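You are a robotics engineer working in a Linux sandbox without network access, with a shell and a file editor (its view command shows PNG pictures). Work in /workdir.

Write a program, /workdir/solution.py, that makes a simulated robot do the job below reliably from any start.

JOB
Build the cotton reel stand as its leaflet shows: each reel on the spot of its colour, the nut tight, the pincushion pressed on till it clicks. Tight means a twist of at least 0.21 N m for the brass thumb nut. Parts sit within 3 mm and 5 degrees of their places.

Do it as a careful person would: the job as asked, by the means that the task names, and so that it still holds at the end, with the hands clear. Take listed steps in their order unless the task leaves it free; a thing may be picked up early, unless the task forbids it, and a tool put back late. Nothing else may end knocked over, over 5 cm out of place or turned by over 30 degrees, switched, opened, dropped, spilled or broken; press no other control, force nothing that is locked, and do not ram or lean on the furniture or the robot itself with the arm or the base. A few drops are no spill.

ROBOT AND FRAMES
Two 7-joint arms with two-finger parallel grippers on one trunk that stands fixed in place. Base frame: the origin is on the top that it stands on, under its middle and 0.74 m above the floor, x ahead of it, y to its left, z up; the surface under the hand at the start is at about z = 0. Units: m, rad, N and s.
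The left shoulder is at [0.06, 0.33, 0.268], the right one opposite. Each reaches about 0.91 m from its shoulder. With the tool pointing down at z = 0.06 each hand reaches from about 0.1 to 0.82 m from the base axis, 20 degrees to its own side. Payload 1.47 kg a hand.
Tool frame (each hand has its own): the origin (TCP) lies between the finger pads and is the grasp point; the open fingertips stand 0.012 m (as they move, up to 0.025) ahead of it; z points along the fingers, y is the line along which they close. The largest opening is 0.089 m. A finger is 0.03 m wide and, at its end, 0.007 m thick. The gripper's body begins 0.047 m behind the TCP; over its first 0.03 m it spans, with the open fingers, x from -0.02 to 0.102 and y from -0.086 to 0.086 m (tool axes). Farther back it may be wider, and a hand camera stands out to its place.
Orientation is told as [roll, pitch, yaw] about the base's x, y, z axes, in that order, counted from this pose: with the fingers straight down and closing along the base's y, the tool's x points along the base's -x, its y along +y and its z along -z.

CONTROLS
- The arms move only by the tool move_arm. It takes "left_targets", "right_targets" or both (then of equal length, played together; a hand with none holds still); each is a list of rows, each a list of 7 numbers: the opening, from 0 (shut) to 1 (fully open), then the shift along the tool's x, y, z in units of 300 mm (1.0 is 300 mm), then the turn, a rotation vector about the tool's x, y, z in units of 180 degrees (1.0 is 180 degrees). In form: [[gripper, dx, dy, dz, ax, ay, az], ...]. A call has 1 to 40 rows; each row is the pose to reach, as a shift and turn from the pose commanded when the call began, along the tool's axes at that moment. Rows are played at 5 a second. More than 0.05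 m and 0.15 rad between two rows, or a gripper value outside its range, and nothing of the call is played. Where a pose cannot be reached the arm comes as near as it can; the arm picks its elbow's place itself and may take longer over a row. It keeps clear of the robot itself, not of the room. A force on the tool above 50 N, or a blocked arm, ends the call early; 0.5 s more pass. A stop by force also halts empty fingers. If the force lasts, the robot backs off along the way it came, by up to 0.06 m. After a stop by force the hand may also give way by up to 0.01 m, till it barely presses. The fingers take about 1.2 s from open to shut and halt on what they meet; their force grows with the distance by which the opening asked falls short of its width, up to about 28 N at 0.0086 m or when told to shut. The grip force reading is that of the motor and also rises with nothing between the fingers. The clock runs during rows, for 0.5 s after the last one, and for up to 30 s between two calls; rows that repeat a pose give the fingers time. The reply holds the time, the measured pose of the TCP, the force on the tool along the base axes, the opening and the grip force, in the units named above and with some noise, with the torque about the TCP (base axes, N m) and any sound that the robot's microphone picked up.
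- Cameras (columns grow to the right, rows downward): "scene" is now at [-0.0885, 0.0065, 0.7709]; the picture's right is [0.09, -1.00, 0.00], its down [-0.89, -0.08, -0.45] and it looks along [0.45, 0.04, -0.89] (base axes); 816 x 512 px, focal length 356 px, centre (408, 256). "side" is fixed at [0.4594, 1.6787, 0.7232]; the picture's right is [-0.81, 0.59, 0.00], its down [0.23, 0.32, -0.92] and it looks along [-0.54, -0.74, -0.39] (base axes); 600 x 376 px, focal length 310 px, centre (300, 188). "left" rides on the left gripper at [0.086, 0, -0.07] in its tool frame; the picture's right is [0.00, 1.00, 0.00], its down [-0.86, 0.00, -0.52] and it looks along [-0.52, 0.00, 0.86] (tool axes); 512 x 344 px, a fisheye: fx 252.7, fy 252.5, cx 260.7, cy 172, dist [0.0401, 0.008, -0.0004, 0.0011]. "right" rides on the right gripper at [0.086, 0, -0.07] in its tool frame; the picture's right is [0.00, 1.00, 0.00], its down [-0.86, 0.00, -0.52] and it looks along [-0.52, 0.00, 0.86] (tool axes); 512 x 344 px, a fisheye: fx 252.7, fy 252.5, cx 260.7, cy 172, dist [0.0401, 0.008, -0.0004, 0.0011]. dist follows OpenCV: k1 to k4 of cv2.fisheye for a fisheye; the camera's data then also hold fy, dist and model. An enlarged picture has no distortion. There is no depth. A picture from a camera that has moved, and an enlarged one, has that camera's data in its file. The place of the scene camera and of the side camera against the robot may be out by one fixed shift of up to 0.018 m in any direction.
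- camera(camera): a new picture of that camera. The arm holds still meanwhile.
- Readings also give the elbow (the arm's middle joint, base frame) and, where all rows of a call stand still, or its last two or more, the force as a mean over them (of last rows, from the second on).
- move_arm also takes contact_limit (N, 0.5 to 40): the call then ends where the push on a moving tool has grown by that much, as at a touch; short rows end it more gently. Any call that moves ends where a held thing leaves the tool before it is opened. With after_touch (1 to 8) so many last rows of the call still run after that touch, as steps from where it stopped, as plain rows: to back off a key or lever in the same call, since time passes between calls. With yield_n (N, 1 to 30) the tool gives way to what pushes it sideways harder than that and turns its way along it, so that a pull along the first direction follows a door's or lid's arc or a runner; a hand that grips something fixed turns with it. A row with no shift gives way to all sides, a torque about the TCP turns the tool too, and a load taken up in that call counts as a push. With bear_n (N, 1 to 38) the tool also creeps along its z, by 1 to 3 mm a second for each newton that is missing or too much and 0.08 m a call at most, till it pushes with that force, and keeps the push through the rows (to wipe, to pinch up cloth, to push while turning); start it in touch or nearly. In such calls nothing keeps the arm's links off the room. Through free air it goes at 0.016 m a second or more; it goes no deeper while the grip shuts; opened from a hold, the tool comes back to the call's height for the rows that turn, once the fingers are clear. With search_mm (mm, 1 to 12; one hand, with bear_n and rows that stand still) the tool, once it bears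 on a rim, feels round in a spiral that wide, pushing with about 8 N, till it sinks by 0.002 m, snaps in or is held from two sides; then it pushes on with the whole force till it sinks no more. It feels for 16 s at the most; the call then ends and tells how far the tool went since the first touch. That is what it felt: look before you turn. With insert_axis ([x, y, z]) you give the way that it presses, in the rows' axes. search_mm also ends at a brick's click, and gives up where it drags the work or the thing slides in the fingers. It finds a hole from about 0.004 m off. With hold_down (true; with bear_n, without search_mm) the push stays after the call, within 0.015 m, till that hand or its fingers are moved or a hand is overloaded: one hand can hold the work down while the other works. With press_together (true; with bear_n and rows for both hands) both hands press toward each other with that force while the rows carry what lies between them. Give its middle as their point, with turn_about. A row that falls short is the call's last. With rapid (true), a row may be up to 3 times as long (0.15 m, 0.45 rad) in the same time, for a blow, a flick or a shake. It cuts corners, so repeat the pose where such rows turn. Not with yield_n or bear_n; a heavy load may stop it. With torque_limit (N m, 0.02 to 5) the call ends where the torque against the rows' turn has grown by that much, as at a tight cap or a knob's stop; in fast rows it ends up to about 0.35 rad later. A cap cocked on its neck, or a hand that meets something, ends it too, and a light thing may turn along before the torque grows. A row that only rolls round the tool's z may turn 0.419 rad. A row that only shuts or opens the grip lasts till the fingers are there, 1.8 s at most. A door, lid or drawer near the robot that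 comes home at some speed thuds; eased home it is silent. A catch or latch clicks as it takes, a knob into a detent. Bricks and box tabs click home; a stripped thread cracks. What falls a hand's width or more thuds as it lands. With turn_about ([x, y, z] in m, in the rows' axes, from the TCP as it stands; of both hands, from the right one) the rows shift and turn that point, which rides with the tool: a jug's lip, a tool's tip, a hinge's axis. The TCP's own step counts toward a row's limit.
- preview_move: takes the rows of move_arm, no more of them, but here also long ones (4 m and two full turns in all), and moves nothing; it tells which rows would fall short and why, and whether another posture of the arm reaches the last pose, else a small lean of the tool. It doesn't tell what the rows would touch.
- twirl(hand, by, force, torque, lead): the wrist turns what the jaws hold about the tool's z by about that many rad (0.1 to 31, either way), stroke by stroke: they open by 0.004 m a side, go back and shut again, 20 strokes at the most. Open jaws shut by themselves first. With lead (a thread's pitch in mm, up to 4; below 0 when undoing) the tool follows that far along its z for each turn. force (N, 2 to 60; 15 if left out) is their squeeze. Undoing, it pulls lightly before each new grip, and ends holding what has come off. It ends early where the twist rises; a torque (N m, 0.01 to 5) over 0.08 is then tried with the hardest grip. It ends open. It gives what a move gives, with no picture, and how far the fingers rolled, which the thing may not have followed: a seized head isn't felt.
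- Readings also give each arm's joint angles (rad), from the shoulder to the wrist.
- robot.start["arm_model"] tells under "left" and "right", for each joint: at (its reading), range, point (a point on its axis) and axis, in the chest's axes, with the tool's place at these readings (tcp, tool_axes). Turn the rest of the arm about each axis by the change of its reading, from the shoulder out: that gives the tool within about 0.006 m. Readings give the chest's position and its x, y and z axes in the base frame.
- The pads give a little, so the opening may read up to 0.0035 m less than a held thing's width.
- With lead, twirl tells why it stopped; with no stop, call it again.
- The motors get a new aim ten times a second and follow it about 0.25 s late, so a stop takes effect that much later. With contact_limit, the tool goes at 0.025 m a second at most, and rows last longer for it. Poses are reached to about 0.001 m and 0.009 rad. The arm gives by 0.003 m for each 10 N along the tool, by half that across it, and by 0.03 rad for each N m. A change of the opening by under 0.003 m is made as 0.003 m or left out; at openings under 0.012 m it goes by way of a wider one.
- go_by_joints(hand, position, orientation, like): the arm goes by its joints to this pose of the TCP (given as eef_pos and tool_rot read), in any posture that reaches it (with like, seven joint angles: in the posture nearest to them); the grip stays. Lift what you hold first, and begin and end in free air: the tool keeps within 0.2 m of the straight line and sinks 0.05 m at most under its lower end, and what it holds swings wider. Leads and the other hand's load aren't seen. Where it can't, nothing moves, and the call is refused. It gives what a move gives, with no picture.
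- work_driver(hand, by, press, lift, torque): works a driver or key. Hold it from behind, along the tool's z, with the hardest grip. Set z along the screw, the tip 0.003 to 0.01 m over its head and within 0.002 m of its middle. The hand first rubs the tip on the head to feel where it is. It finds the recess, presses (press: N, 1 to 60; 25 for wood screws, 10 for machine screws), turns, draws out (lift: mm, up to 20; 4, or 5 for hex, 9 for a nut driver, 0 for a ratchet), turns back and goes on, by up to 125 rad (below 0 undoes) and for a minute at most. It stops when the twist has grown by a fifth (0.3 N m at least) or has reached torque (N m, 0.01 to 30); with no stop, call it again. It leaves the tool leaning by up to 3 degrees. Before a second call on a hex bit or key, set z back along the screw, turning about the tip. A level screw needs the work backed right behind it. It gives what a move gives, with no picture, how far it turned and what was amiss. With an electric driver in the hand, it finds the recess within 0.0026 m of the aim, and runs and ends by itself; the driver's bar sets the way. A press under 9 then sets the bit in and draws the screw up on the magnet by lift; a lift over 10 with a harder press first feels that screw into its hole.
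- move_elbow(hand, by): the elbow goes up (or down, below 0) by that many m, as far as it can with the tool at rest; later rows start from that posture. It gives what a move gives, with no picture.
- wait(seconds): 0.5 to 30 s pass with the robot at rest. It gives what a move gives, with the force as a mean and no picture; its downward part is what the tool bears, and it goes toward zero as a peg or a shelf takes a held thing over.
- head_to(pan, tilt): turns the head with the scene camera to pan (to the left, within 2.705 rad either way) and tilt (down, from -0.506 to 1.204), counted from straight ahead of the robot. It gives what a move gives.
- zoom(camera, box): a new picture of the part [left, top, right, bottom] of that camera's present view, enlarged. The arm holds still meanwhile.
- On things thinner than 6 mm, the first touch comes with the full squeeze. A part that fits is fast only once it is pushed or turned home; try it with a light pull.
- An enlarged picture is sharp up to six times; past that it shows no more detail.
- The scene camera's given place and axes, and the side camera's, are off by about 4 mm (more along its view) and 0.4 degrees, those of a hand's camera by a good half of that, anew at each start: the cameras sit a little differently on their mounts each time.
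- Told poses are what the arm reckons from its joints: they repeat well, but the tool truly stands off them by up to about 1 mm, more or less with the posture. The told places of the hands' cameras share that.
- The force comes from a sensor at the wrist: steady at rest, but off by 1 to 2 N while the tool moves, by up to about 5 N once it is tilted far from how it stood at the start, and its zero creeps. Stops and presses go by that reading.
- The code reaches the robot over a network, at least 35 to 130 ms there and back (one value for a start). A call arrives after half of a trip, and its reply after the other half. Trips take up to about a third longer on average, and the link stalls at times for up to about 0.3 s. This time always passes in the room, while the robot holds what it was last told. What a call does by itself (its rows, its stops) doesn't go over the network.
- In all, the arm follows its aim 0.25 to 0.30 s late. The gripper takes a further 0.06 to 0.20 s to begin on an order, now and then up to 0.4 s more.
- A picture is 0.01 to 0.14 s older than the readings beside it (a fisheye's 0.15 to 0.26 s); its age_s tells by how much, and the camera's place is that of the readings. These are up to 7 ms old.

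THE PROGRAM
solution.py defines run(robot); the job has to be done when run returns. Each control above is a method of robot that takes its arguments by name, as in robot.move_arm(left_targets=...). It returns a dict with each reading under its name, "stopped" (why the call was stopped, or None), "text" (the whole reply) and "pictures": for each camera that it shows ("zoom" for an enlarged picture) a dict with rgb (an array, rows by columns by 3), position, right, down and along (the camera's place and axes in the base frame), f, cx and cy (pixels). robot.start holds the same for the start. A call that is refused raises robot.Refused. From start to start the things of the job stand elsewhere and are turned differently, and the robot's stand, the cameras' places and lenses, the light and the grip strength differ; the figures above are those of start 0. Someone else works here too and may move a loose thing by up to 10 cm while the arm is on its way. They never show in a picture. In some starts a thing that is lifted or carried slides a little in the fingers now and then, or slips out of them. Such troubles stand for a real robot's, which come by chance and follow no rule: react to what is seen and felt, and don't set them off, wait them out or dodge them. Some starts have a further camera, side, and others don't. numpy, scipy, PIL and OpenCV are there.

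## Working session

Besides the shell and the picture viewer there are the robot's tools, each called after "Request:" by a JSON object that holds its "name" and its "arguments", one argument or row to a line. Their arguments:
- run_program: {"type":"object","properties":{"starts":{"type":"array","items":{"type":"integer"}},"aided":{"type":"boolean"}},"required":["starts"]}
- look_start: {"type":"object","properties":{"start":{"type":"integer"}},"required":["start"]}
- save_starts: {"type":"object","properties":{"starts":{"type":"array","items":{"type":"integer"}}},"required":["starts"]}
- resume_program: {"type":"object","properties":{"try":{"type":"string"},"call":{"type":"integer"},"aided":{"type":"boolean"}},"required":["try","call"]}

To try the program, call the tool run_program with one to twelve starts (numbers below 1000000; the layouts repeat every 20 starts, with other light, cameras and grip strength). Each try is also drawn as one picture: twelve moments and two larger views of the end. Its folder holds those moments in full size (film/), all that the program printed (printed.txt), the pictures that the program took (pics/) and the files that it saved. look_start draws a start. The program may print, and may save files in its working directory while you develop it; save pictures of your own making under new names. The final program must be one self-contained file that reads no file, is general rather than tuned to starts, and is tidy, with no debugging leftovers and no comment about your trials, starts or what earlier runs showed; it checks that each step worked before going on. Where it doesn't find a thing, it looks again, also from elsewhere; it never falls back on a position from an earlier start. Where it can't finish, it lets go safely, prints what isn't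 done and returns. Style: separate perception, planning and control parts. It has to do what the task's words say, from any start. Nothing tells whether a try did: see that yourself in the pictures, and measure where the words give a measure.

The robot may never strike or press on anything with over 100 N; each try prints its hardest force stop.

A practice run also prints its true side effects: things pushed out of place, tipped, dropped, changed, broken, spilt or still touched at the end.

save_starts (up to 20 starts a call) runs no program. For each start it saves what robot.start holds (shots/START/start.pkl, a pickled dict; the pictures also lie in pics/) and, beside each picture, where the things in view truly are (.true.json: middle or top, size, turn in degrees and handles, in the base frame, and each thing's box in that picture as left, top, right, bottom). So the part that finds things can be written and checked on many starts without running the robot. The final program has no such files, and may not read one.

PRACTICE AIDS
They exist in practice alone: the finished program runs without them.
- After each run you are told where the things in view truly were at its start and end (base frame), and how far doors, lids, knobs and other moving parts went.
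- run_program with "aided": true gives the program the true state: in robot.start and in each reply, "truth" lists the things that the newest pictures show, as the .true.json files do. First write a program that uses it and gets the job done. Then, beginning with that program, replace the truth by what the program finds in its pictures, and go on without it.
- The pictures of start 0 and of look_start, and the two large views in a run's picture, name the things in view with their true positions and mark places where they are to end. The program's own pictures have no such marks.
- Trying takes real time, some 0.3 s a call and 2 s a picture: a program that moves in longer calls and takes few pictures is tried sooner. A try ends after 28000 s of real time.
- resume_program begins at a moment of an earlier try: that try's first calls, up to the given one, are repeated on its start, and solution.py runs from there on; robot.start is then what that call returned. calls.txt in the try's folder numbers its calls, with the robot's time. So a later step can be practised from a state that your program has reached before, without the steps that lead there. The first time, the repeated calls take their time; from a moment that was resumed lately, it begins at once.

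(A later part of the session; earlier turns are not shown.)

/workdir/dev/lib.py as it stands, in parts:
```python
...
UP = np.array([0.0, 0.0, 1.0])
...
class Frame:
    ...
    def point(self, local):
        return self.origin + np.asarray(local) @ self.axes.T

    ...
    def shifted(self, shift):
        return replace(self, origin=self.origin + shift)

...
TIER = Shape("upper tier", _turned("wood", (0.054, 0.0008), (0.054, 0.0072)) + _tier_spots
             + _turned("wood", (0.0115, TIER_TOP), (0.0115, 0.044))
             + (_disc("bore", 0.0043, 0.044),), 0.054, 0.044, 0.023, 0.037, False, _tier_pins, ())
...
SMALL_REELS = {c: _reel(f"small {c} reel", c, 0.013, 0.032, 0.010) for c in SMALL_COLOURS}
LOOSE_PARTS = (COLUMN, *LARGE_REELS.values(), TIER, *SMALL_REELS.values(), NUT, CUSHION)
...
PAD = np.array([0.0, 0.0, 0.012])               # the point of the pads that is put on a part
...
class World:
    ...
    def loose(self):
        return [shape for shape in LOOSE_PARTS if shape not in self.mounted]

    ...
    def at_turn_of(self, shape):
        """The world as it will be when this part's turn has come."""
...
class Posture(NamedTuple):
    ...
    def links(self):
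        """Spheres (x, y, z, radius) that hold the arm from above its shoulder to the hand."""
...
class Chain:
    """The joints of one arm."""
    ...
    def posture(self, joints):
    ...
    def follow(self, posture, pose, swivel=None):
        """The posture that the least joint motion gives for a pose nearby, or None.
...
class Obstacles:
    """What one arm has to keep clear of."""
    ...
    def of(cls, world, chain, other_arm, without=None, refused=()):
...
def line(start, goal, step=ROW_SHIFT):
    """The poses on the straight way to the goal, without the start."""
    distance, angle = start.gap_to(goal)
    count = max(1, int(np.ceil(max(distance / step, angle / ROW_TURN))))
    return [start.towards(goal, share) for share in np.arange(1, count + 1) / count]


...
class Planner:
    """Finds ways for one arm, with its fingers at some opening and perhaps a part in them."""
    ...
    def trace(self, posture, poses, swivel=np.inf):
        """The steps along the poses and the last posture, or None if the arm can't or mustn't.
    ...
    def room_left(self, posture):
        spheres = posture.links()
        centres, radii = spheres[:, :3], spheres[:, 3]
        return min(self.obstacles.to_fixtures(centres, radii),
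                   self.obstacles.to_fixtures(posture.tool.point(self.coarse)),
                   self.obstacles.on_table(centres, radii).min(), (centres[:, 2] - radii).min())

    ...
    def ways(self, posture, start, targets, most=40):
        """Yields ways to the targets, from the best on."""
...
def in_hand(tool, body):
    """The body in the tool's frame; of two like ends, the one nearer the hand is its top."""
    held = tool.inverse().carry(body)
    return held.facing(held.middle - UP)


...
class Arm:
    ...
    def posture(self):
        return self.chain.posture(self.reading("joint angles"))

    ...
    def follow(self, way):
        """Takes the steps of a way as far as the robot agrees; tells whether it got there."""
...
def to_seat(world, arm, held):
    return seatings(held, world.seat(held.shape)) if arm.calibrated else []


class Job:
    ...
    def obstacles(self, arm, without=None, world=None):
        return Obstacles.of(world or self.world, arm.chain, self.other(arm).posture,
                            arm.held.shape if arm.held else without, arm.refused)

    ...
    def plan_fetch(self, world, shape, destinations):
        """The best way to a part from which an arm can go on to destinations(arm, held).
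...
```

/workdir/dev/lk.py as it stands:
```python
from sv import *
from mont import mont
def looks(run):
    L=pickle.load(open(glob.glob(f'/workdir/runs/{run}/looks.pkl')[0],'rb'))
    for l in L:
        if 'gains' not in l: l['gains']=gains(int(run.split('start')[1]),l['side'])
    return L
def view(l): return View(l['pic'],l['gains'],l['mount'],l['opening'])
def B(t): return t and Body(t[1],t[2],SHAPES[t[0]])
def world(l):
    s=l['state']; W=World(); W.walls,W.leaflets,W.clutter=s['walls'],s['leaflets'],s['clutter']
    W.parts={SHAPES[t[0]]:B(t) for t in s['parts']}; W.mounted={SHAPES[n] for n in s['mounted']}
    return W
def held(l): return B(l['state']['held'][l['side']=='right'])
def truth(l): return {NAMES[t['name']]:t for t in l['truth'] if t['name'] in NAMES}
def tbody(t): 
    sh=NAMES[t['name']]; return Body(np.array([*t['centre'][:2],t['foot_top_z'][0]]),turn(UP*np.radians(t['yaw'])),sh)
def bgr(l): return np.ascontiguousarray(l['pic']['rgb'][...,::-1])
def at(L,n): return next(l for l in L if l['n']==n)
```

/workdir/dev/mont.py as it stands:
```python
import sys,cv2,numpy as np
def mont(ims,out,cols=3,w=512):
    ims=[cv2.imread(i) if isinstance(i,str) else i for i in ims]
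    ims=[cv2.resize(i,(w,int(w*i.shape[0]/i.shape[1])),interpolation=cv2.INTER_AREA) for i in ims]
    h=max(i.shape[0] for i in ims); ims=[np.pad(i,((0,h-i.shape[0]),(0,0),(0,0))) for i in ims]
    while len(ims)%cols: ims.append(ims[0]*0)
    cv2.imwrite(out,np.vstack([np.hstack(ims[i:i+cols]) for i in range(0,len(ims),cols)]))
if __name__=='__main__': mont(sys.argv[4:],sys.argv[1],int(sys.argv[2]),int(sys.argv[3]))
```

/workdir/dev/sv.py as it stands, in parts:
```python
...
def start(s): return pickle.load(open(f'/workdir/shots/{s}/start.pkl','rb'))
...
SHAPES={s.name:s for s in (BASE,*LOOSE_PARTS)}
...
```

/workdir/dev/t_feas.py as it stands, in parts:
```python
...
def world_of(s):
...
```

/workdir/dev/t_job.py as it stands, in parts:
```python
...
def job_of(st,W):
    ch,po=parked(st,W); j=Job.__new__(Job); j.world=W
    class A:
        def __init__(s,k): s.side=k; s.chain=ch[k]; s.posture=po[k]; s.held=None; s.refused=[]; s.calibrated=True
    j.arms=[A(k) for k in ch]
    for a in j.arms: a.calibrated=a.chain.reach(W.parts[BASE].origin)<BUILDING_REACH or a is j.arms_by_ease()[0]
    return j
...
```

```bash
cd /workdir/dev; cat > t_227.py <<'E'
from lk import *
L=looks('045_start227'); l=at(L,341); W=world(l)
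st=pickle.load(open('/workdir/shots/7/start.pkl','rb'))
ch=[Chain(st['arm_model'][s],st['chest position']) for s in ('left','right')]
J=l['state']['joints']; print(np.round(J[1],3), W.walls)
P=ch[1].posture(J[1]); O=ch[0].posture(J[0])
sh=SHAPES['small white reel']
ob=Obstacles.of(W,ch[1],O,sh)
h=in_hand(P.tool,W.parts[sh])
pl=Planner(ch[1],ob,0.034,h)
p=P
for dz in np.arange(0,0.2,0.015):
    q=ch[1].follow(p,P.tool.shifted(UP*dz))
    if q is None: print(dz,'none'); break
    p=q; s=p.links()
    print(round(dz,3),np.round(p.joints,2),'room',round(pl.room_left(p),4),'ymin',round((s[:,1]-s[:,3]).min(),3),'xmin',round((s[:,0]-s[:,3]).min(),3),'elbow',np.round(p.points[3],3))
E
python3 t_227.py; grep -n "def read_room" -A32 ../src/15_world.py; grep -n "def .*wall" -A40 ../src/10_perception.py | head -90
```

```text
[ 1.464 -0.515 -0.15   3.159 -0.51   0.723  2.543] (0.6980000000000002, -0.6060000000000001)
0.0 [ 1.46 -0.51 -0.15  3.16 -0.51  0.72  2.54] room 0.0046 ymin -0.533 xmin -0.056 elbow [ 0.057 -0.429  0.549]
0.015 [ 1.49 -0.62 -0.15  3.15 -0.47  0.83  2.51] room 0.0045 ymin -0.559 xmin -0.056 elbow [ 0.058 -0.457  0.537]
0.03 [ 1.51 -0.71 -0.15  3.14 -0.44  0.93  2.48] room 0.0079 ymin -0.58 xmin -0.055 elbow [ 0.059 -0.481  0.525]
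0.045 [ 1.52 -0.78 -0.15  3.13 -0.41  1.02  2.46] room -0.0069 ymin -0.596 xmin -0.054 elbow [ 0.06  -0.5    0.513]
0.06 [ 1.54 -0.84 -0.15  3.1  -0.39  1.1   2.44] room -0.0196 ymin -0.609 xmin -0.053 elbow [ 0.061 -0.514  0.502]
0.075 [ 1.55 -0.89 -0.14  3.08 -0.37  1.18  2.43] room -0.0292 ymin -0.618 xmin -0.052 elbow [ 0.062 -0.526  0.492]
0.09 [ 1.55 -0.93 -0.13  3.05 -0.35  1.24  2.42] room -0.0364 ymin -0.625 xmin -0.051 elbow [ 0.063 -0.535  0.484]
0.105 [ 1.56 -0.97 -0.12  3.02 -0.34  1.31  2.41] room -0.0418 ymin -0.631 xmin -0.05 elbow [ 0.064 -0.541  0.478]
0.12 [ 1.57 -0.99 -0.11  2.98 -0.33  1.36  2.4 ] room -0.0456 ymin -0.635 xmin -0.049 elbow [ 0.065 -0.546  0.473]
0.135 [ 1.57 -1.01 -0.11  2.95 -0.32  1.42  2.39] room -0.0483 ymin -0.637 xmin -0.049 elbow [ 0.066 -0.549  0.469]
0.15 [ 1.57 -1.02 -0.1   2.91 -0.31  1.46  2.38] room -0.0501 ymin -0.639 xmin -0.049 elbow [ 0.066 -0.552  0.467]
0.165 [ 1.58 -1.02 -0.09  2.87 -0.3   1.51  2.37] room -0.0511 ymin -0.64 xmin -0.048 elbow [ 0.067 -0.553  0.465]
0.18 [ 1.58 -1.03 -0.09  2.83 -0.29  1.55  2.36] room -0.0516 ymin -0.641 xmin -0.048 elbow [ 0.067 -0.554  0.464]
0.195 [ 1.58 -1.03 -0.08  2.78 -0.29  1.59  2.35] room -0.0514 ymin -0.64 xmin -0.048 elbow [ 0.067 -0.553  0.465]
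102:    def read_room(self, view):
103-        self.walls = find_walls(view) or self.walls
104-        self.leaflets = find_leaflets(view) or self.leaflets
105-
106-    def read_table(self, view):
107-        self.parts = {shape: body for shape, body in self.parts.items() if shape is BASE}
108-        self.spot(view, [BASE, *LOOSE_PARTS])
109-        self.clutter = find_clutter(view, self.walls, self.leaflets, self.parts.values())
110-
111-    def decks(self):
112-        """The z of each level top of the stand, with the part that it belongs to."""
113-        return {body.origin[2] + z: body for body in self.stand() for *_, z in body.shape.pins}
114-
115-    def ways_to_rest(self, shape):
116-        """Lists of the poses in which a part may be found; a fallen one also on the stand."""
117-        if shape is BASE or shape not in self.fallen:
118-            return [resting_poses(self.stand_shape() if shape is BASE else shape)]
119-        return [resting_poses(shape, level, lean)
120-                for level in (0.0, *self.decks()) for lean in (0.0, *shape.leans)]
121-
122-    def spot(self, view, shapes):
123-        """Looks for parts, notes them and returns their shapes."""
124-        found = [Sighting(replace(body, shape=shape), score)
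125-                 for shape in shapes for poses in self.ways_to_rest(shape)
126-                 for body, score in sightings(view, poses)]
127-        for shape in self.fallen.intersection(shapes, self.parts, LOOSE_PARTS) - self.lost:
128-            body, score = judge(view, fit_resting(view, self.parts[shape]))
129-            found.append(Sighting(body, score + UNMOVED_BONUS))
130-        taken = [body for body in self.stand() if BASE not in shapes]
131-        for body, score in sorted(found, key=lambda sighting: -sighting.score):
132-            if (self._is_convincing(view, body, score) and self._is_open(view, body, taken)
133-                    and all(other.shape is not body.shape for other in taken)):
134-                if self._is_elsewhere(body):
524:def find_wall(view, outward, along):
525-    """How far off, in this direction, the blue table ends at a wall; None if it isn't seen."""
526-    distances = np.arange(0.45, 1.0, 0.004)
527-    line = distances[:, None, None] * outward + along
528-    scores = edge_score(view, blueness(view), line - 0.012 * outward, line + 0.012 * outward, 0.2)
529-    scores = np.convolve(scores, np.ones(5) / 5, "same")
530-    strong = np.flatnonzero(scores > max(0.1, 0.45 * scores.max()))
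531-    if not len(strong):
532-        return None
533-    last = strong[strong > strong[-1] - 8]
534-    return float(distances[last[scores[last].argmax()]])
535-
536-
537:def find_walls(view):
538-    """The x of the wall ahead and the y of the wall to the right."""
539-    x, y = np.eye(3)[:2]
540-    right = find_wall(view, -y, np.linspace(-0.05, 0.7, 100)[:, None] * x)
541-    if right is None:
542-        return None
543-    ahead = find_wall(view, x, (np.linspace(0.0, 1.3, 130)[:, None] - right) * y)
544-    return None if ahead is None else (ahead, -right)
545-
546-
547-def leaflet_points(across, up):
548-    """Points on a leaflet whose foot's middle is at the origin; up runs from 0 to 1."""
549-    across, up = np.broadcast_arrays(across, up)
550-    return np.stack([up * LEAFLET_LEAN, across, up * LEAFLET_HEIGHT], -1)
551-
552-
553-def find_leaflets(view):
554-    """The middle of the foot of each leaflet that leans on the table."""
555-    half, gap = LEAFLET_WIDTH / 2, 0.01
556-    across, up = np.linspace(-half + gap, half - gap, 16), np.linspace(0.05, 0.95, 12)
557-    inner, outer = (np.vstack([leaflet_points(across, d / 0.3), leaflet_points(across, 1 - d / 0.3),
558-                               leaflet_points(half - d, up), leaflet_points(d - half, up)])
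559-                    for d in (gap, -gap))
560-    feet = np.array([(x, y, 0.0) for x in np.arange(0.3, 0.7, 0.005)
561-                     for y in np.arange(-0.7, 1.1, 0.006)])
562-    red = cv2.dilate(view.log[..., 0], np.ones((2, 2), np.uint8))
563-    scores = np.concatenate([edge_score(view, red, some + inner, some + outer, 0.2)
564-                             for some in np.array_split(feet[:, None], 20)])
565-    result = []
566-    while scores.max() > 0.4:
567-        result.append(feet[scores.argmax()])
568-        scores[abs(feet[:, 1] - result[-1][1]) < LEAFLET_WIDTH] = 0
569-    return result
```

View /workdir/runs/045_start227/film/07_512s.png

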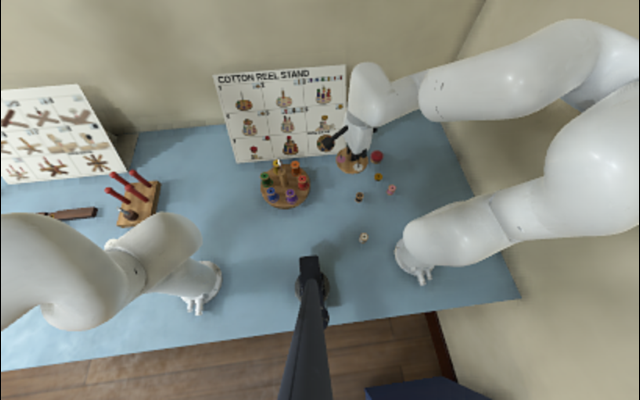

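```bash
cd /workdir/dev; cat >> t_227.py <<'E'
print()
for n in (326,336,339,341,346):
    try: l=at(L,n)
    except StopIteration: continue
    p=ch[1].posture(l['state']['joints'][1]); s=p.links()
    print(n,l['tag'],np.round(p.joints,3),np.round(p.tool.origin,4),'room',round(pl.room_left(p),4),'ymin',round((s[:,1]-s[:,3]).min(),3))
print([ (l['n'],l['tag']) for l in L if 320<l['n']<350])
print(st['arm_model']['right']['range'])
E
python3 t_227.py | tail -9; sed -n 322,336p ../runs/045_start227/calls.txt; ls ../runs/045_start227/pics | sed -n 1,400p | tr '\n' ' ' | grep -o "33[0-9][^ ]*\|34[0-9][^ ]*"
```

```text
0.195 [ 1.58 -1.03 -0.08  2.78 -0.29  1.59  2.35] room -0.0514 ymin -0.64 xmin -0.048 elbow [ 0.067 -0.553  0.465]

326 inspect [ 0.642  0.028  0.279  1.96  -0.021  1.131 -2.375] [0.3578 0.0553 0.2471] room 0.03 ymin -0.387
336 grasp [ 0.833 -1.14   0.724  3.047  0.384  1.262  1.791] [ 0.1327 -0.181   0.1207] room 0.0021 ymin -0.587
339 measure_between_fingers [ 1.466 -0.511 -0.152  3.156 -0.508  0.723  2.548] [ 0.1317 -0.1793  0.0299] room 0.0055 ymin -0.532
341 measure_between_fingers [ 1.464 -0.515 -0.15   3.159 -0.51   0.723  2.543] [ 0.1319 -0.1799  0.0298] room 0.0046 ymin -0.533
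346 line_up [ 1.279  0.19  -0.346  1.937 -0.182  1.222  2.318] [0.3694 0.0201 0.1843] room 0.03 ymin -0.355
[(326, 'inspect'), (336, 'grasp'), (339, 'measure_between_fingers'), (341, 'measure_between_fingers'), (346, 'line_up')]
[[-3.05433, 3.05433], [-2.02458, 2.05949], [-3.05433, 3.05433], [-0.05236, 3.15905], [-3.05433, 3.05433], [-1.65806, 3.10669], [-3.05433, 3.05433]]
322 536.1 s move_arm
323 536.9 s move_arm
324 538.1 s move_arm
325 539.9 s move_arm
326 539.9 s zoom
327 540.2 s preview_move
328 545.2 s move_arm
329 546.6 s go_by_joints
330 557.6 s move_arm
331 557.6 s preview_move
332 560.0 s move_arm
333 561.9 s go_by_joints
334 562.0 s preview_move
335 566.5 s move_arm
336 566.5 s zoom
330_zoom.json
330_zoom.png
344_zoom.json
344_zoom.png
347_zoom.json
347_zoom.png
349_zoom.json
349_zoom.png
```

```bash
cd /workdir/dev; cat > t_227b.py <<'E'
from lk import *
L=looks('045_start227'); l=at(L,336); W=world(l)
st=pickle.load(open('/workdir/shots/7/start.pkl','rb'))
ch=[Chain(st['arm_model'][s],st['chest position']) for s in ('left','right')]
J=l['state']['joints']
P=ch[1].posture(J[1]); O=ch[0].posture(J[0])
sh=SHAPES['small white reel']
ob=Obstacles.of(W,ch[1],O,sh)
pl=Planner(ch[1],ob,0.042)
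ch[1].high[3]=3.3
p=P
for dz in np.arange(0,-0.1,-0.015):
    q=ch[1].follow(p,P.tool.shifted(UP*dz))
    if q is None: print(dz,'none'); break
    p=q; s=p.links()
    print(round(dz,3),np.round(p.joints,2),'room',round(pl.room_left(p),4),'ymin',round((s[:,1]-s[:,3]).min(),3),'elbow',np.round(p.points[3],3))
E
python3 t_227b.py; cd ..; for r in runs/*_start7 runs/*_start67 runs/*_start207; do [ -f $r/trace.txt ] && (echo $r; grep -A2 "== mount small white\|== aside small white" $r/trace.txt | grep "grasp\|MISH"); done; grep -h "^ *33[7-8]" runs/045_start227/calls.txt
```

```text
0.0 [ 0.83 -1.14  0.72  3.05  0.38  1.26  1.79] room 0.0021 ymin -0.587 elbow [-0.134 -0.491  0.426]
-0.015 [ 0.84 -1.1   0.76  3.08  0.42  1.2   1.81] room 0.0041 ymin -0.585 elbow [-0.129 -0.488  0.435]
-0.03 [ 0.85 -1.05  0.8   3.1   0.45  1.13  1.82] room 0.0083 ymin -0.581 elbow [-0.124 -0.482  0.445]
-0.045 [ 0.85 -0.99  0.85  3.12  0.49  1.05  1.84] room 0.0145 ymin -0.573 elbow [-0.118 -0.473  0.459]
-0.06 [ 0.84 -0.91  0.9   3.14  0.52  0.96  1.85] room 0.0112 ymin -0.562 elbow [-0.111 -0.46   0.474]
-0.075 [ 0.82 -0.82  0.95  3.15  0.55  0.86  1.87] room 0.0102 ymin -0.546 elbow [-0.103 -0.442  0.49 ]
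-0.09 [ 0.78 -0.71  1.01  3.16  0.58  0.75  1.88] room 0.0116 ymin -0.525 elbow [-0.093 -0.418  0.508]
runs/015_start7
runs/021_start7
[537  845.5] grasp right tilt -0.6 yaw 0 [ 0.1287 -0.1777  0.    ]
[551  885.3] grasp right tilt -0.6 yaw -15 [ 0.1301 -0.1789 -0.    ]
[552  885.3] !! MISHAP things round the small white reel have moved
[559  917.5] grasp right tilt -0.6 yaw -30 [ 0.1888 -0.2187  0.    ]
[592  973.9] !! MISHAP the small white reel can't be moved
runs/026_start67
[298  453.2] grasp right tilt -0.6 yaw -15 [ 0.131  -0.1807  0.    ]
337 568.5 s move_arm
338 571.6 s move_arm
```

```bash
cd /workdir/dev; cat t_n.py | head -50; ls t_n* t_job.py; sed -n 1,80p t_job.py
```

```text
from t_job import *
import lk
L=lk.looks('041_start219'); l=L[-1]; W=lk.world(l)
st,W0=world_of(19); W.mounted.add(SMALL_REELS['pink']); W.parts[SMALL_REELS['pink']]=W.seat(SMALL_REELS['pink'])
j=job_of(st,W); nut=W.parts[NUT]
def why(P,posture,poses):
    least=min(FIXTURE_MARGIN,P.room_left(posture)-.002)
    for k,pose in enumerate(poses):
        q=P.chain.follow(posture,pose)
        if q is None: return f'ik@{k}/{len(poses)} {posture.joints.round(2)}'
        if P.room_left(q)<least:
            s=q.links(); d=[P.obstacles.to_fixtures(s[i:i+1,:3],s[i:i+1,3]) for i in range(len(s))]
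            return f'room@{k}/{len(poses)} {P.room_left(q):.4f} sphere{np.argmin(d)} {min(d):.4f} hand {P.obstacles.to_fixtures(q.tool.point(P.coarse)):.4f}'
        posture=q
        if abs(q.joints[2])>MOST_SWIVEL: posture=P.level_elbow(q) or q
    return 'ok'
if __name__=='__main__':
  for arm in j.arms:
    ob=j.obstacles(arm,NUT)
    for g in grasps(nut):
        held=in_hand(g[0],nut); P=Planner(arm.chain,ob.with_body(nut),open_width(held,RELEASE_CLEARANCE))
        tilt=round(-np.arcsin(g[0].axes[2,0]),2)
        for pose in g:
            if not P.within_reach(pose): continue
            c=P.crowding(pose)
            if c==np.inf: continue
            above=pose.shifted(UP*LOOK_RISE); r=P.route(arm.posture,arm.posture.tool,above)
            if r: res='down '+why(P,r[1],line(above,pose))
            else:
                yc,_=P.yaw_change(arm.posture,above); cr=list(itertools.islice(P.crossings(arm.posture.tool,above,yc),1))
                res='route '+(why(P,arm.posture,cr[0]) if cr else 'nocross')
            print(arm.side[0],tilt,round(held.origin[0],3),round(np.degrees(pose.yaw)),round(c,2),res)
t_job.py
t_n.py
t_n2.py
t_n3.py
t_n4.py
t_n5.py
from t_feas import *
from types import SimpleNamespace as NS
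def job_of(st,W):
    ch,po=parked(st,W); j=Job.__new__(Job); j.world=W
    class A:
        def __init__(s,k): s.side=k; s.chain=ch[k]; s.posture=po[k]; s.held=None; s.refused=[]; s.calibrated=True
    j.arms=[A(k) for k in ch]
    for a in j.arms: a.calibrated=a.chain.reach(W.parts[BASE].origin)<BUILDING_REACH or a is j.arms_by_ease()[0]
    return j
if __name__=='__main__':
  for s in map(int,sys.argv[1:]):
    st,W=world_of(s); j=job_of(st,W); out=[]; t0=time.time()
    hem=[sh.name for sh in LOOSE_PARTS if j.will_be_hemmed_in(sh)]; t1=time.time()
    for sh in LOOSE_PARTS:
        F=W.at_turn_of(sh); p=j.plan_fetch(F,sh,partial(to_seat,F)); name=sh.name.replace(' reel','').replace('small ','s').replace('upper ','').replace('thumb ','')[:3]
        tilt=p and np.arcsin(p[1].target.axes[2,0])
        out.append(f"{name}:{p[0].side[0]}{p[1].cost:.1f}"+(f"/t{tilt:.1f}" if abs(tilt)>.01 else '') if p else name+':RELAY')
    F=W.at_turn_of(CUSHION); F.parts[NUT]=F.parts[NUT].at_height(THREAD_START); ok=[]
    for b in (F.parts[NUT],F.parts[SMALL_REELS['white']]):
        g=b.origin[2]+b.shape.grip_height; h=max(b.origin[2]+b.shape.height,entry_height(b.shape))+.035
        ok.append([a.side[0] for a in j.builders() if next(Planner(a.chain,j.obstacles(a,None,F),b.shape.grip_width+.008).ways(a.posture,a.posture.tool,[Target(tool_pose(b.at_height(g).origin,y),0,h-g) for y in YAWS]),None)])
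    print(s,' '.join(out),'HEM',hem,ok,round(t1-t0),round(time.time()-t1),flush=True)
```

```bash
cd /workdir/dev; cat > t_227c.py <<'E'
from t_job import *
import lk
L=lk.looks('045_start227'); l=lk.at(L,326); W=lk.world(l)
st,W0=world_of(7); W.mounted.add(TIER)
j=job_of(st,W); sh=SMALL_REELS['white']
arm,way=j.plan_fetch(W,sh,partial(to_seat,W))
print(arm.side,round(-np.arcsin(way.target.axes[2,0]),2),round(np.degrees(way.target.yaw)),way.target.origin.round(4))
P=Planner(arm.chain,j.obstacles(arm,sh),0.042)
p=arm.posture
for s in way.steps:
    p=s if isinstance(s,Posture) else arm.chain.follow(p,s)
    print('P' if isinstance(s,Posture) else ' ',p.joints.round(2),p.tool.origin.round(3),round(P.room_left(p),4))
for s in line(way.above,way.target):
    p=arm.chain.follow(p,s); print('d',p.joints.round(2),p.tool.origin.round(3),round(P.room_left(p),4))
E
python3 t_227c.py
```

```text
right -0.3 135 [ 0.1326 -0.181   0.0305]
  [-0.72 -0.57  0.08  1.83  0.06  1.89 -2.08] [ 0.283 -0.472  0.474] 0.03
  [-0.74 -0.62  0.15  1.91  0.12  1.85 -1.89] [ 0.297 -0.438  0.455] 0.03
  [-0.76 -0.68  0.23  1.99  0.2   1.82 -1.71] [ 0.309 -0.404  0.437] 0.03
  [-0.78 -0.74  0.3   2.07  0.27  1.78 -1.54] [ 0.317 -0.371  0.419] 0.03
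  [-0.79 -0.81  0.37  2.15  0.35  1.75 -1.38] [ 0.322 -0.338  0.4  ] 0.03
  [-0.81 -0.89  0.43  2.22  0.43  1.73 -1.23] [ 0.325 -0.307  0.382] 0.03
  [-0.82 -0.99  0.49  2.28  0.52  1.72 -1.08] [ 0.324 -0.278  0.364] 0.0241
P [ 0.14 -0.79 -0.    2.32  0.06  1.51 -0.51] [ 0.324 -0.278  0.364] 0.03
  [ 0.12 -0.83  0.09  2.4   0.11  1.44 -0.35] [ 0.32  -0.251  0.346] 0.03
  [ 0.1  -0.87  0.18  2.47  0.16  1.39 -0.18] [ 0.313 -0.228  0.328] 0.03
  [ 0.09 -0.92  0.27  2.53  0.21  1.34 -0.02] [ 0.303 -0.207  0.311] 0.03
  [ 0.08 -0.98  0.36  2.59  0.27  1.32  0.14] [ 0.29  -0.191  0.293] 0.03
  [ 0.08 -1.05  0.45  2.65  0.33  1.31  0.3 ] [ 0.274 -0.178  0.275] 0.03
  [ 0.09 -1.13  0.53  2.7   0.38  1.32  0.45] [ 0.256 -0.169  0.258] 0.03
  [ 0.11 -1.22  0.62  2.75  0.44  1.35  0.61] [ 0.235 -0.164  0.24 ] 0.03
  [ 0.14 -1.31  0.7   2.79  0.5   1.41  0.77] [ 0.212 -0.163  0.223] 0.03
  [ 0.19 -1.42  0.77  2.83  0.55  1.49  0.93] [ 0.187 -0.166  0.205] 0.03
  [ 0.26 -1.52  0.84  2.86  0.6   1.58  1.1 ] [ 0.161 -0.172  0.188] 0.03
  [ 0.34 -1.62  0.91  2.89  0.65  1.7   1.28] [ 0.133 -0.181  0.17 ] 0.03
  [ 0.34 -1.62  0.91  2.89  0.65  1.7   1.28] [ 0.133 -0.181  0.17 ] 0.03
  [ 0.39 -1.64  1.01  2.94  0.73  1.67  1.31] [ 0.133 -0.181  0.145] 0.03
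  [ 0.43 -1.63  1.11  2.98  0.83  1.63  1.33] [ 0.133 -0.181  0.12 ] 0.03
d [ 0.48 -1.61  1.25  3.03  0.97  1.58  1.37] [ 0.133 -0.181  0.09 ] 0.03
d [ 0.52 -1.56  1.41  3.06  1.12  1.52  1.39] [ 0.133 -0.181  0.06 ] 0.0296
d [ 0.52 -1.5   1.59  3.07  1.29  1.45  1.41] [ 0.133 -0.181  0.03 ] 0.0288
```

```bash
cd /workdir/dev; cat > t_sw.py <<'E'
from lk import *
rows=[]
for f in sorted(glob.glob('/workdir/runs/0[234][0-9]_start*/looks.pkl')):
    run=f.split('/')[-2]
    if int(run[:3])<26: continue
    try: L=pickle.load(open(f,'rb'))
    except Exception as e: continue
    for l in L:
        if 'joints' not in l['state']: continue
        q=l['state']['joints'][l['side']=='right']
        rows.append((run,l['n'],l['tag'],l['side'],q))
pickle.dump(rows,open('/tmp/joints.pkl','wb'))
Q=np.array([r[4] for r in rows]); print(len(Q),len({r[0] for r in rows}))
print('swivel pct',np.percentile(abs(Q[:,2]),[50,90,99,99.9,100]).round(2),'elbow',np.percentile(Q[:,3],[50,90,99,99.9,100]).round(2))
for r in rows:
    if abs(r[4][2])>0.75 or r[4][3]>2.98: print(r[0],r[1],r[2][:8],r[3][0],np.round(r[4],2))
E
timeout 550 python3 t_sw.py | head -90
```

```text
4519 60
swivel pct [0.23 0.44 0.72 1.11 1.18] elbow [2.4  2.94 3.05 3.09 3.16]
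026_start65 82 measure_ l [-0.29 -0.61 -0.03  3.    0.14  1.02 -2.76]
026_start65 84 measure_ l [-0.29 -0.61 -0.03  3.    0.14  1.02 -2.76]
026_start65 121 measure_ l [ 0.6  -0.3   0.36  3.   -0.14  0.99  2.86]
026_start65 123 measure_ l [ 0.6  -0.3   0.36  3.   -0.13  0.99  2.86]
026_start65 375 grasp r [ 0.08 -0.99  0.81  2.92  0.51  1.37  2.42]
026_start65 378 measure_ r [ 0.26 -0.47  0.73  3.05  0.37  0.8   2.68]
026_start65 380 measure_ r [ 0.26 -0.47  0.73  3.05  0.37  0.8   2.68]
026_start66 111 measure_ l [-0.27 -0.35 -0.02  3.    0.19  0.76 -2.8 ]
026_start66 113 measure_ l [-0.27 -0.35 -0.02  3.    0.19  0.76 -2.8 ]
026_start66 231 line_up l [ 0.75 -0.44  0.56  3.01 -0.71 -0.11  1.02]
026_start66 236 inspect l [ 0.06 -0.79  1.    2.7  -1.86 -0.64  2.2 ]
026_start67 169 measure_ l [ 0.27 -0.3   0.1   3.01  0.07  0.42 -1.26]
026_start67 171 measure_ l [ 0.27 -0.3   0.1   3.01  0.07  0.42 -1.26]
026_start67 222 measure_ l [ 0.59 -0.3   0.43  2.99  0.29  0.44 -0.83]
026_start67 224 measure_ l [ 0.59 -0.3   0.43  2.99  0.29  0.44 -0.83]
026_start67 302 measure_ r [ 0.65 -0.26 -0.02  3.02  0.6   0.88 -2.75]
026_start67 304 measure_ r [ 0.65 -0.26 -0.02  3.02  0.6   0.88 -2.75]
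026_start67 326 measure_ r [ 0.32 -0.25  0.3   3.    0.2   0.39 -0.62]
026_start67 328 measure_ r [ 0.32 -0.26  0.3   3.    0.2   0.39 -0.62]
026_start68 247 measure_ r [ 0.15 -0.43  0.55  3.02  0.54  0.83 -2.95]
026_start68 249 measure_ r [ 0.15 -0.43  0.55  3.02  0.55  0.83 -2.95]
026_start69 162 measure_ l [ 0.7  -0.31 -0.04  2.98  0.26  0.73 -2.7 ]
026_start69 164 measure_ l [ 0.69 -0.32 -0.04  2.98  0.26  0.73 -2.7 ]
026_start69 379 measure_ r [ 0.32 -0.29 -0.04  3.01  0.44  0.62 -2.46]
026_start69 381 measure_ r [ 0.32 -0.29 -0.04  3.01  0.44  0.62 -2.46]
027_start70 34 calibrat r [ 0.86 -1.02 -0.34  3.01 -0.32  1.14 -1.28]
027_start71 393 measure_ r [ 1.31 -0.23  0.13  2.98 -0.24  0.96  2.93]
027_start71 395 measure_ r [ 1.31 -0.23  0.12  2.98 -0.24  0.96  2.93]
027_start71 420 measure_ r [-0.61 -0.21  0.09  2.98 -0.53  0.88  2.79]
027_start71 422 measure_ r [-0.61 -0.21  0.08  2.98 -0.53  0.88  2.79]
027_start71 471 measure_ r [-0.55 -0.3   0.22  3.02 -0.39  0.58  2.35]
027_start71 473 measure_ r [-0.55 -0.3   0.22  3.02 -0.39  0.58  2.35]
027_start72 118 measure_ l [ 0.47 -0.35  0.03  3.   -0.11  0.78  2.94]
027_start72 120 measure_ l [ 0.47 -0.35  0.03  3.   -0.11  0.78  2.94]
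027_start72 208 measure_ l [-0.23 -0.32  0.49  2.98 -0.21  0.59  2.24]
027_start72 210 measure_ l [-0.23 -0.32  0.49  2.98 -0.21  0.59  2.24]
027_start72 264 measure_ l [ 0.95 -0.36  0.2   3.01 -0.08  0.76  2.76]
027_start72 266 measure_ l [ 0.95 -0.36  0.2   3.01 -0.08  0.76  2.76]
027_start73 77 measure_ l [-0.15 -0.6   0.32  3.   -0.09  0.89  2.25]
027_start73 79 measure_ l [-0.15 -0.6   0.32  3.   -0.09  0.89  2.25]
027_start86 111 measure_ l [-0.29 -0.34 -0.    3.    0.2   0.76 -2.81]
027_start86 113 measure_ l [-0.29 -0.35 -0.    3.    0.2   0.76 -2.81]
027_start86 267 measure_ l [ 0.4  -0.35 -0.09  3.02  0.3   0.7  -2.56]
027_start86 269 measure_ l [ 0.4  -0.35 -0.09  3.02  0.3   0.7  -2.56]
027_start86 447 measure_ r [ 0.36 -0.33 -0.09  3.02  0.19  0.72 -2.76]
027_start86 449 measure_ r [ 0.36 -0.33 -0.09  3.02  0.19  0.72 -2.76]
028_start17 560 grasp r [ 0.43 -0.98  0.85  2.83  0.49  1.4   2.32]
028_start17 563 measure_ r [ 0.4  -0.64  1.07  2.94  0.58  0.96  2.41]
028_start17 565 measure_ r [ 0.4  -0.65  1.07  2.94  0.58  0.96  2.41]
028_start17 594 grasp r [ 0.46 -0.9   0.83  2.82  0.4   1.28  2.13]
028_start17 597 measure_ r [ 0.34 -0.61  1.11  2.93  0.51  0.87  2.2 ]
028_start17 599 measure_ r [ 0.35 -0.61  1.11  2.93  0.51  0.87  2.2 ]
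028_start17 938 measure_ l [ 0.57 -0.27  0.65  2.98 -0.45  0.44 -1.07]
028_start17 940 measure_ l [ 0.57 -0.27  0.65  2.98 -0.45  0.44 -1.07]
028_start4 347 measure_ l [ 0.66 -0.28 -0.02  3.    0.42  0.96 -2.83]
028_start4 349 measure_ l [ 0.66 -0.28 -0.02  3.    0.42  0.96 -2.83]
028_start4 546 measure_ r [ 1.22 -0.34  0.02  2.99  0.02  0.49 -0.87]
028_start4 548 measure_ r [ 1.22 -0.34  0.02  2.99  0.02  0.49 -0.87]
028_start4 644 measure_ r [-1.01 -0.37  0.55  3.02  0.06  0.7   2.57]
028_start4 646 measure_ r [-1.01 -0.37  0.55  3.02  0.06  0.7   2.57]
028_start4 735 measure_ r [ 0.1  -0.27  0.21  3.   -0.46  0.54  2.28]
028_start4 737 measure_ r [ 0.09 -0.27  0.21  3.   -0.46  0.54  2.28]
030_start74 179 measure_ l [ 0.53 -0.37  0.42  3.01  0.68  0.72 -2.54]
030_start74 181 measure_ l [ 0.53 -0.38  0.42  3.01  0.68  0.72 -2.54]
030_start74 242 measure_ r [ 0.06 -0.36  0.46  3.   -0.1   0.67  2.4 ]
030_start74 244 measure_ r [ 0.07 -0.36  0.46  3.01 -0.1   0.67  2.4 ]
030_start75 99 inspect l [ 0.09  0.48  0.92  1.79 -0.43  1.08 -0.41]
030_start75 219 measure_ l [-0.58 -0.33 -0.52  3.02  0.34  0.87 -2.62]
030_start75 221 measure_ l [-0.58 -0.33 -0.52  3.03  0.34  0.87 -2.62]
030_start75 279 measure_ r [ 0.47 -0.46  0.95  2.89  0.39  0.87  2.58]
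030_start75 281 measure_ r [ 0.47 -0.46  0.95  2.9   0.39  0.87  2.58]
030_start76 111 measure_ r [ 0.47 -0.32  0.4   3.01  0.29  0.44 -0.97]
030_start76 113 measure_ r [ 0.47 -0.32  0.4   3.01  0.29  0.44 -0.98]
030_start76 160 measure_ l [ 0.07 -0.29 -0.02  3.01 -0.02  0.42 -1.51]
030_start76 162 measure_ l [ 0.07 -0.29 -0.02  3.01 -0.02  0.42 -1.51]
030_start76 290 measure_ r [ 1.01 -0.27  0.16  3.01  0.78  0.5  -2.16]
030_start76 292 measure_ r [ 1.01 -0.27  0.16  3.01  0.78  0.5  -2.16]
030_start76 366 measure_ r [ 0.65 -0.24 -0.24  3.    0.23  0.95 -2.89]
030_start76 403 measure_ r [ 0.84 -0.24  0.1   3.   -0.4   0.92  2.84]
030_start76 405 measure_ r [ 0.84 -0.24  0.1   3.   -0.4   0.92  2.84]
030_start77 291 grasp r [ 0.18 -1.14  0.98  2.79  0.66  1.56  2.33]
030_start77 294 measure_ r [ 0.23 -0.74  1.18  2.92  0.74  1.08  2.48]
030_start77 296 measure_ r [ 0.23 -0.74  1.18  2.92  0.74  1.08  2.48]
030_start78 114 measure_ l [-0.3  -0.4   0.57  3.    0.27  0.81  2.86]
030_start78 116 measure_ l [-0.3  -0.4   0.57  3.    0.27  0.81  2.86]
030_start78 165 measure_ l [-0.59 -0.29  0.1   3.01  0.06  0.42 -0.56]
030_start78 167 measure_ l [-0.59 -0.29  0.1   3.01  0.06  0.42 -0.56]
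030_start78 340 grasp r [ 0.34 -1.03  1.05  2.91  0.37  1.39  2.04]Traceback (most recent call last):
  File "/workdir/dev/t_sw.py", line 16, in <module>
    if abs(r[4][2])>0.75 or r[4][3]>2.98: print(r[0],r[1],r[2][:8],r[3][0],np.round(r[4],2))
                                          ~~~~~^^^^^^^^^^^^^^^^^^^^^^^^^^^^^^^^^^^^^^^^^^^^^
BrokenPipeError: [Errno 32] Broken pipe
```

```bash
cd /workdir/dev; cat > t_re.py <<'E'
from lk import *
tot=0
for f in sorted(glob.glob('/workdir/runs/0[34][0-9]_start*/looks.pkl')):
    run=f.split('/')[-2]
    if int(run[:3])<36: continue
    L=pickle.load(open(f,'rb')); s=int(run.split('start')[1])
    st=pickle.load(open(f'/workdir/shots/{s%20}/start.pkl','rb'))
    ch=[Chain(st['arm_model'][k],st['chest position']) for k in ('left','right')]
    for a,b in zip(L,L[1:]):
        if a['tag']=='grasp' and b['tag'].startswith('measure'):
            i=a['side']=='right'; W=world(a); P=ch[i].posture(a['state']['joints'][i]); G=ch[i].posture(b['state']['joints'][i])
            O=ch[1-i].posture(a['state']['joints'][1-i])
            sh=min(W.loose(),key=lambda s:np.linalg.norm(W.parts[s].middle-G.tool.point(PAD)))
            pl=Planner(ch[i],Obstacles.of(W,ch[i],O,sh),a['opening']); tot+=1
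            r=pl.trace(P,line(P.tool,G.tool))
            dev=r and abs(r[1].joints-G.joints).max()
            if not r or dev>0.12 or abs(G.joints[2])>.85: print(run,a['n'],sh.name,'ok' if r else 'FAIL',r and round(dev,2),'above',P.joints[[1,2,3]].round(2),round(pl.room_left(P),3),'at',G.joints[[1,2,3]].round(2),round(pl.room_left(G),3))
print(tot)
E
timeout 550 python3 t_re.py 2>&1 | tail -50
```

```text
036_start205 443 small pink reel ok 0.43 above [-1.    0.83  2.92] 0.03 at [-0.46  0.73  3.04] 0.03
040_start215 341 upper tier ok 0.0 above [-0.75  0.72  2.78] 0.026 at [-0.45  0.95  2.89] 0.03
044_start225 338 small pink reel ok 0.51 above [-1.05  0.78  2.97] 0.03 at [-0.49  0.58  3.1 ] 0.023
045_start227 336 small white reel FAIL None above [-1.14  0.72  3.05] 0.002 at [-0.51 -0.15  3.16] 0.005
045_start232 320 upper tier ok 0.59 above [-1.22  0.85  2.92] 0.03 at [-0.63  0.6   3.09] 0.025
397
```

```bash
cd /workdir/dev; cat > t_sb.py <<'E'
from t_job import *
bound=float(sys.argv[1])
for s in map(int,sys.argv[2:]):
    st,W=world_of(s); j=job_of(st,W); out=[]; t0=time.time()
    for sh in LOOSE_PARTS:
        F=W.at_turn_of(sh); name=sh.name.replace(' reel','').replace('small ','s').replace('upper ','').replace('thumb ','')[:3]
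        res=[]
        for b in (3.0,bound):
            for a in j.arms: a.chain.low[2],a.chain.high[2]=-b,b
            p=j.plan_fetch(F,sh,partial(to_seat,F))
            if not p: res.append('RELAY'); break
            arm,way=p; q=arm.posture; ms=0
            for step in way.steps+line(way.above,way.target):
                q=step if isinstance(step,Posture) else arm.chain.follow(q,step); ms=max(ms,abs(q.joints[2]))
            P=Planner(arm.chain,j.obstacles(arm,sh,F),0.04,in_hand(way.target,F.parts[sh]))
            on=next(P.ways(way.posture,way.above,to_seat(F,arm,in_hand(way.target,F.parts[sh]))),None); q2=way.posture; m2=0
            for step in (on.steps if on else []):
                q2=step if isinstance(step,Posture) else arm.chain.follow(q2,step); m2=max(m2,abs(q2.joints[2]))
            res.append(f"{arm.side[0]}/t{-np.arcsin(way.target.axes[2,0]):.1f}/sw{ms:.2f},{m2:.2f}/e{q.joints[3]:.2f}")
            if max(ms,m2)<bound: break
        if len(res)>1 or res==['RELAY']: out.append(name+':'+' -> '.join(res))
    print(s,' | '.join(out),round(time.time()-t0),flush=True)
E
export OMP_NUM_THREADS=1 OPENBLAS_NUM_THREADS=1; (timeout 570 python3 t_sb.py 0.7 0 1 2 3 4 5 6 7 8 9 > /tmp/sb_a.txt 2>&1 &) ; timeout 570 python3 t_sb.py 0.7 19 17 10 11 12 13 14 15 16 18 > /tmp/sb_b.txt 2>&1; cat /tmp/sb_a.txt /tmp/sb_b.txt
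```

```text
0  34
1  7
2 spi:r/t0.3/sw1.03,0.73/e3.07 -> r/t-0.6/sw0.48,0.52/e3.07 47
3 sbl:RELAY 44
4 blu:r/t-0.0/sw0.49,0.78/e2.37 -> r/t-0.0/sw0.49,0.59/e2.37 39
5 ora:l/t-0.0/sw0.49,0.71/e2.11 -> l/t-0.0/sw0.49,0.46/e2.11 | spi:r/t-0.3/sw1.40,1.14/e3.07 -> r/t-0.3/sw0.46,0.50/e3.08 45
19  16
17 tie:r/t-0.3/sw0.81,0.60/e2.97 -> r/t-0.6/sw0.56,0.57/e3.05 23
10  16
11  24
12  40
13  21
14  36
15 tie:r/t-0.0/sw1.28,1.06/e3.05 -> r/t0.3/sw0.47,0.13/e2.90 50
16  21
18 swh:r/t-0.3/sw1.45,1.13/e3.07 -> r/t-0.6/sw0.23,0.51/e3.04 34
```

```bash
cd /workdir; cat /tmp/sb_a.txt | tail -4; for s in 230 231; do echo $s; grep "upper ti\|twirl\|== mount \(upper\|small\|thumb\|pin\)\|base" runs/045_start$s/trace.txt | tail -32 | cut -c1-130 | grep -v "line_up\|measure"; done; sed -n 1,101p src/15_world.py | grep -n "def tier_twist" -A8
```

```text
3 sbl:RELAY 44
4 blu:r/t-0.0/sw0.49,0.78/e2.37 -> r/t-0.0/sw0.49,0.59/e2.37 39
5 ora:l/t-0.0/sw0.49,0.71/e2.11 -> l/t-0.0/sw0.49,0.46/e2.11 | spi:r/t-0.3/sw1.40,1.14/e3.07 -> r/t-0.3/sw0.46,0.50/e3.08 45
6  95
230
[ 33   64.4] !! MISHAP the right hand's views of the base disagree
[ 61  104.7] calib 4 [-0.2, -0.4, 1.9, -2.6, 3.6, -8.2] base [ 0.2885 -0.3176  0.    ] -127.4 miss 0.3
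[108  213.7]     track base sup 0.99 n 262 d [-0.2, 0.5, 0.0] rot [0.0, 0.0, 0.9]
[139  273.9]     track base sup 0.73 n 323 d [1.6, -0.5, 0.0] rot [0.0, 0.0, -0.2]
[162  305.5]     track base sup 0.72 n 581 d [-0.9, -1.4, 0.0] rot [0.0, 0.0, 0.4]
[187  344.1]     track base sup 0.62 n 751 d [1.3, -0.2, 0.0] rot [0.0, 0.0, -0.5]
[211  375.4]     track base sup 0.67 n 824 d [-0.1, 0.4, 0.0] rot [0.0, 0.0, 0.2]
[235  414.6]     track base sup 0.63 n 1412 d [-0.5, 0.8, 0.0] rot [0.0, 0.0, -0.1]
[262  450.9]     track base sup 0.68 n 1165 d [-1.3, 0.1, 0.0] rot [0.0, 0.0, -0.2]
[273  466.1] == mount upper tier
[286  483.2]     track base sup 0.73 n 1012 d [1.8, 0.5, 0.0] rot [0.0, 0.0, 0.3]
[293  498.2]     confirm upper ti sup 0.79 n 249 d [-1.0, 0.3, 0.3] rot [0.0, 0.0, -0.3]
[296  502.5] == mount small white reel
[315  526.3]     track upper ti sup 0.78 n 207 d [0.2, -0.6, 0.0] rot [0.0, 0.0, -0.1]
[323  536.7] == mount small black reel
[336  554.0]     track upper ti sup 0.96 n 87 d [-1.8, -0.1, 0.0] rot [0.0, 0.0, 1.2]
[343  563.2] == mount small pink reel
[356  581.3]     track upper ti sup 0.63 n 723 d [0.1, 0.1, 0.0] rot [0.0, 0.0, 0.4]
[364  592.2] == mount thumb nut
[377  609.3]     track upper ti sup 0.62 n 813 d [-0.2, 0.0, 0.0] rot [0.0, 0.0, 1.4]
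[389  623.2]     track upper ti sup 0.74 n 876 d [-0.7, 0.2, 0.0] rot [0.0, 0.0, 0.0]
[392  666.7]   * twirl {'hand': 'right', 'by': 9.0, 'torque': 0.32, 'lead': 1.25} [0.2885, -0.3177, 0.1817] F [-0.3, 0.0, -0.2] op
[393  697.5]   * twirl {'hand': 'right', 'by': 9.0, 'torque': 0.32, 'lead': 1.25} [0.2886, -0.3173, 0.1805] F [-0.3, 0.0, -0.2] op
[394  737.5]   * twirl {'hand': 'right', 'by': 9.0, 'torque': 0.32, 'lead': 1.25} [0.2881, -0.3174, 0.1792] F [-0.1, 0.1, -0.3] op
[395  777.7]   * twirl {'hand': 'right', 'by': 9.0, 'torque': 0.32, 'lead': 1.25} [0.2881, -0.3178, 0.1772] F [-0.1, -0.3, -0.3] o
[396  803.1]   * twirl {'hand': 'right', 'by': 9.0, 'torque': 0.32, 'lead': 1.25} [0.2878, -0.3176, 0.1758] F [-0.2, 0.1, -0.2] op
[401  809.1] == mount pincushion
[414  827.5]     track upper ti sup 0.63 n 837 d [-0.0, 0.1, 0.0] rot [0.0, 0.0, -0.5]
[428  847.2]     track upper ti sup 0.67 n 745 d [0.1, 0.0, 0.0] rot [0.0, 0.0, 0.2]
231
[241  412.2]     track base sup 0.67 n 1174 d [0.3, -0.7, 0.0] rot [0.0, 0.0, 0.2]
[265  446.3]     track base sup 0.67 n 1379 d [0.3, 0.3, 0.0] rot [0.0, 0.0, 0.1]
[279  464.9] == mount upper tier
[298  487.0]     track base sup 0.73 n 1001 d [-1.7, -0.0, 0.0] rot [0.0, 0.0, -0.7]
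[305  516.4]     confirm upper ti sup 0.35 n 245 d [0.8, 0.5, 0.3] rot [0.0, 0.0, 3.6]
[305  516.4]     confirm upper ti sup 0.34 n 246 d [0.8, 0.5, 0.2] rot [0.0, 0.0, -5.0]
[305  516.4]     confirm upper ti sup 0.85 n 246 d [0.5, 0.5, -0.2] rot [0.0, 0.0, -11.0]
[317  530.8]     track base sup 0.66 n 826 d [0.9, 0.0, 0.0] rot [0.0, 0.0, -0.5]
[321  536.6]     track upper ti sup 0.87 n 184 d [-0.1, -0.1, 0.0] rot [0.0, 0.0, 0.4]
[323  538.3]     track upper ti sup 0.86 n 186 d [0.0, -0.1, 0.0] rot [0.0, 0.0, -0.5]
[326  541.4]     track upper ti sup 0.82 n 243 d [0.0, 0.3, 0.0] rot [0.0, 0.0, -0.1]
[329  547.5] == mount small white reel
[353  583.0] == mount small white reel
[390  658.3]     track upper ti sup 0.83 n 242 d [0.1, -0.5, 0.0] rot [0.0, 0.0, -0.0]
[401  672.2] == mount small black reel
[417  698.6]     track upper ti sup 0.77 n 486 d [-0.4, 0.4, 0.0] rot [0.0, 0.0, -0.7]
[428  712.1] == mount small pink reel
[450  741.9]     track upper ti sup 0.76 n 705 d [-0.9, 0.7, 0.0] rot [0.0, 0.0, -0.9]
[458  754.7] == mount thumb nut
[477  781.2]     track upper ti sup 0.77 n 689 d [0.1, -0.5, 0.0] rot [0.0, 0.0, 0.8]
[494  805.8]     track upper ti sup 0.79 n 883 d [0.2, -0.3, 0.0] rot [0.0, 0.0, -0.1]
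[497  848.1]   * twirl {'hand': 'right', 'by': 9.0, 'torque': 0.32, 'lead': 1.25} [0.3789, -0.1067, 0.1821] F [-0.2, -0.2, 0.2] op
[498  887.3]   * twirl {'hand': 'right', 'by': 9.0, 'torque': 0.32, 'lead': 1.25} [0.3788, -0.1069, 0.1807] F [-0.2, -0.2, 0.3] op
[499  927.6]   * twirl {'hand': 'right', 'by': 9.0, 'torque': 0.32, 'lead': 1.25} [0.3792, -0.1073, 0.178] F [0.1, -0.4, 0.5] open
[500  968.8]   * twirl {'hand': 'right', 'by': 9.0, 'torque': 0.32, 'lead': 1.25} [0.3785, -0.1071, 0.1758] F [-0.3, -0.5, 0.3] op
[501  985.5]   * twirl {'hand': 'right', 'by': 9.0, 'torque': 0.32, 'lead': 1.25} [0.3791, -0.1076, 0.1754] F [-0.3, -0.3, 0.5] op
[509  995.2] == mount pincushion
[525 1016.8]     track upper ti sup 0.8 n 691 d [-0.1, 0.0, 0.0] rot [0.0, 0.0, -0.0]
[545 1039.7]     track upper ti sup 0.8 n 688 d [0.5, 0.1, 0.0] rot [0.0, 0.0, -0.0]
77:    def tier_twist(self):
78-        return wrap(self.parts[TIER].yaw - self.parts[BASE].yaw)
79-
80-    def at_turn_of(self, shape):
81-        """The world as it will be when this part's turn has come."""
82-        future = copy.copy(self)
83-        future.parts, future.mounted = dict(self.parts), set(self.mounted)
84-        for earlier in LOOSE_PARTS[:LOOSE_PARTS.index(shape)]:
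85-            future.parts[earlier] = future.seat(earlier)
```

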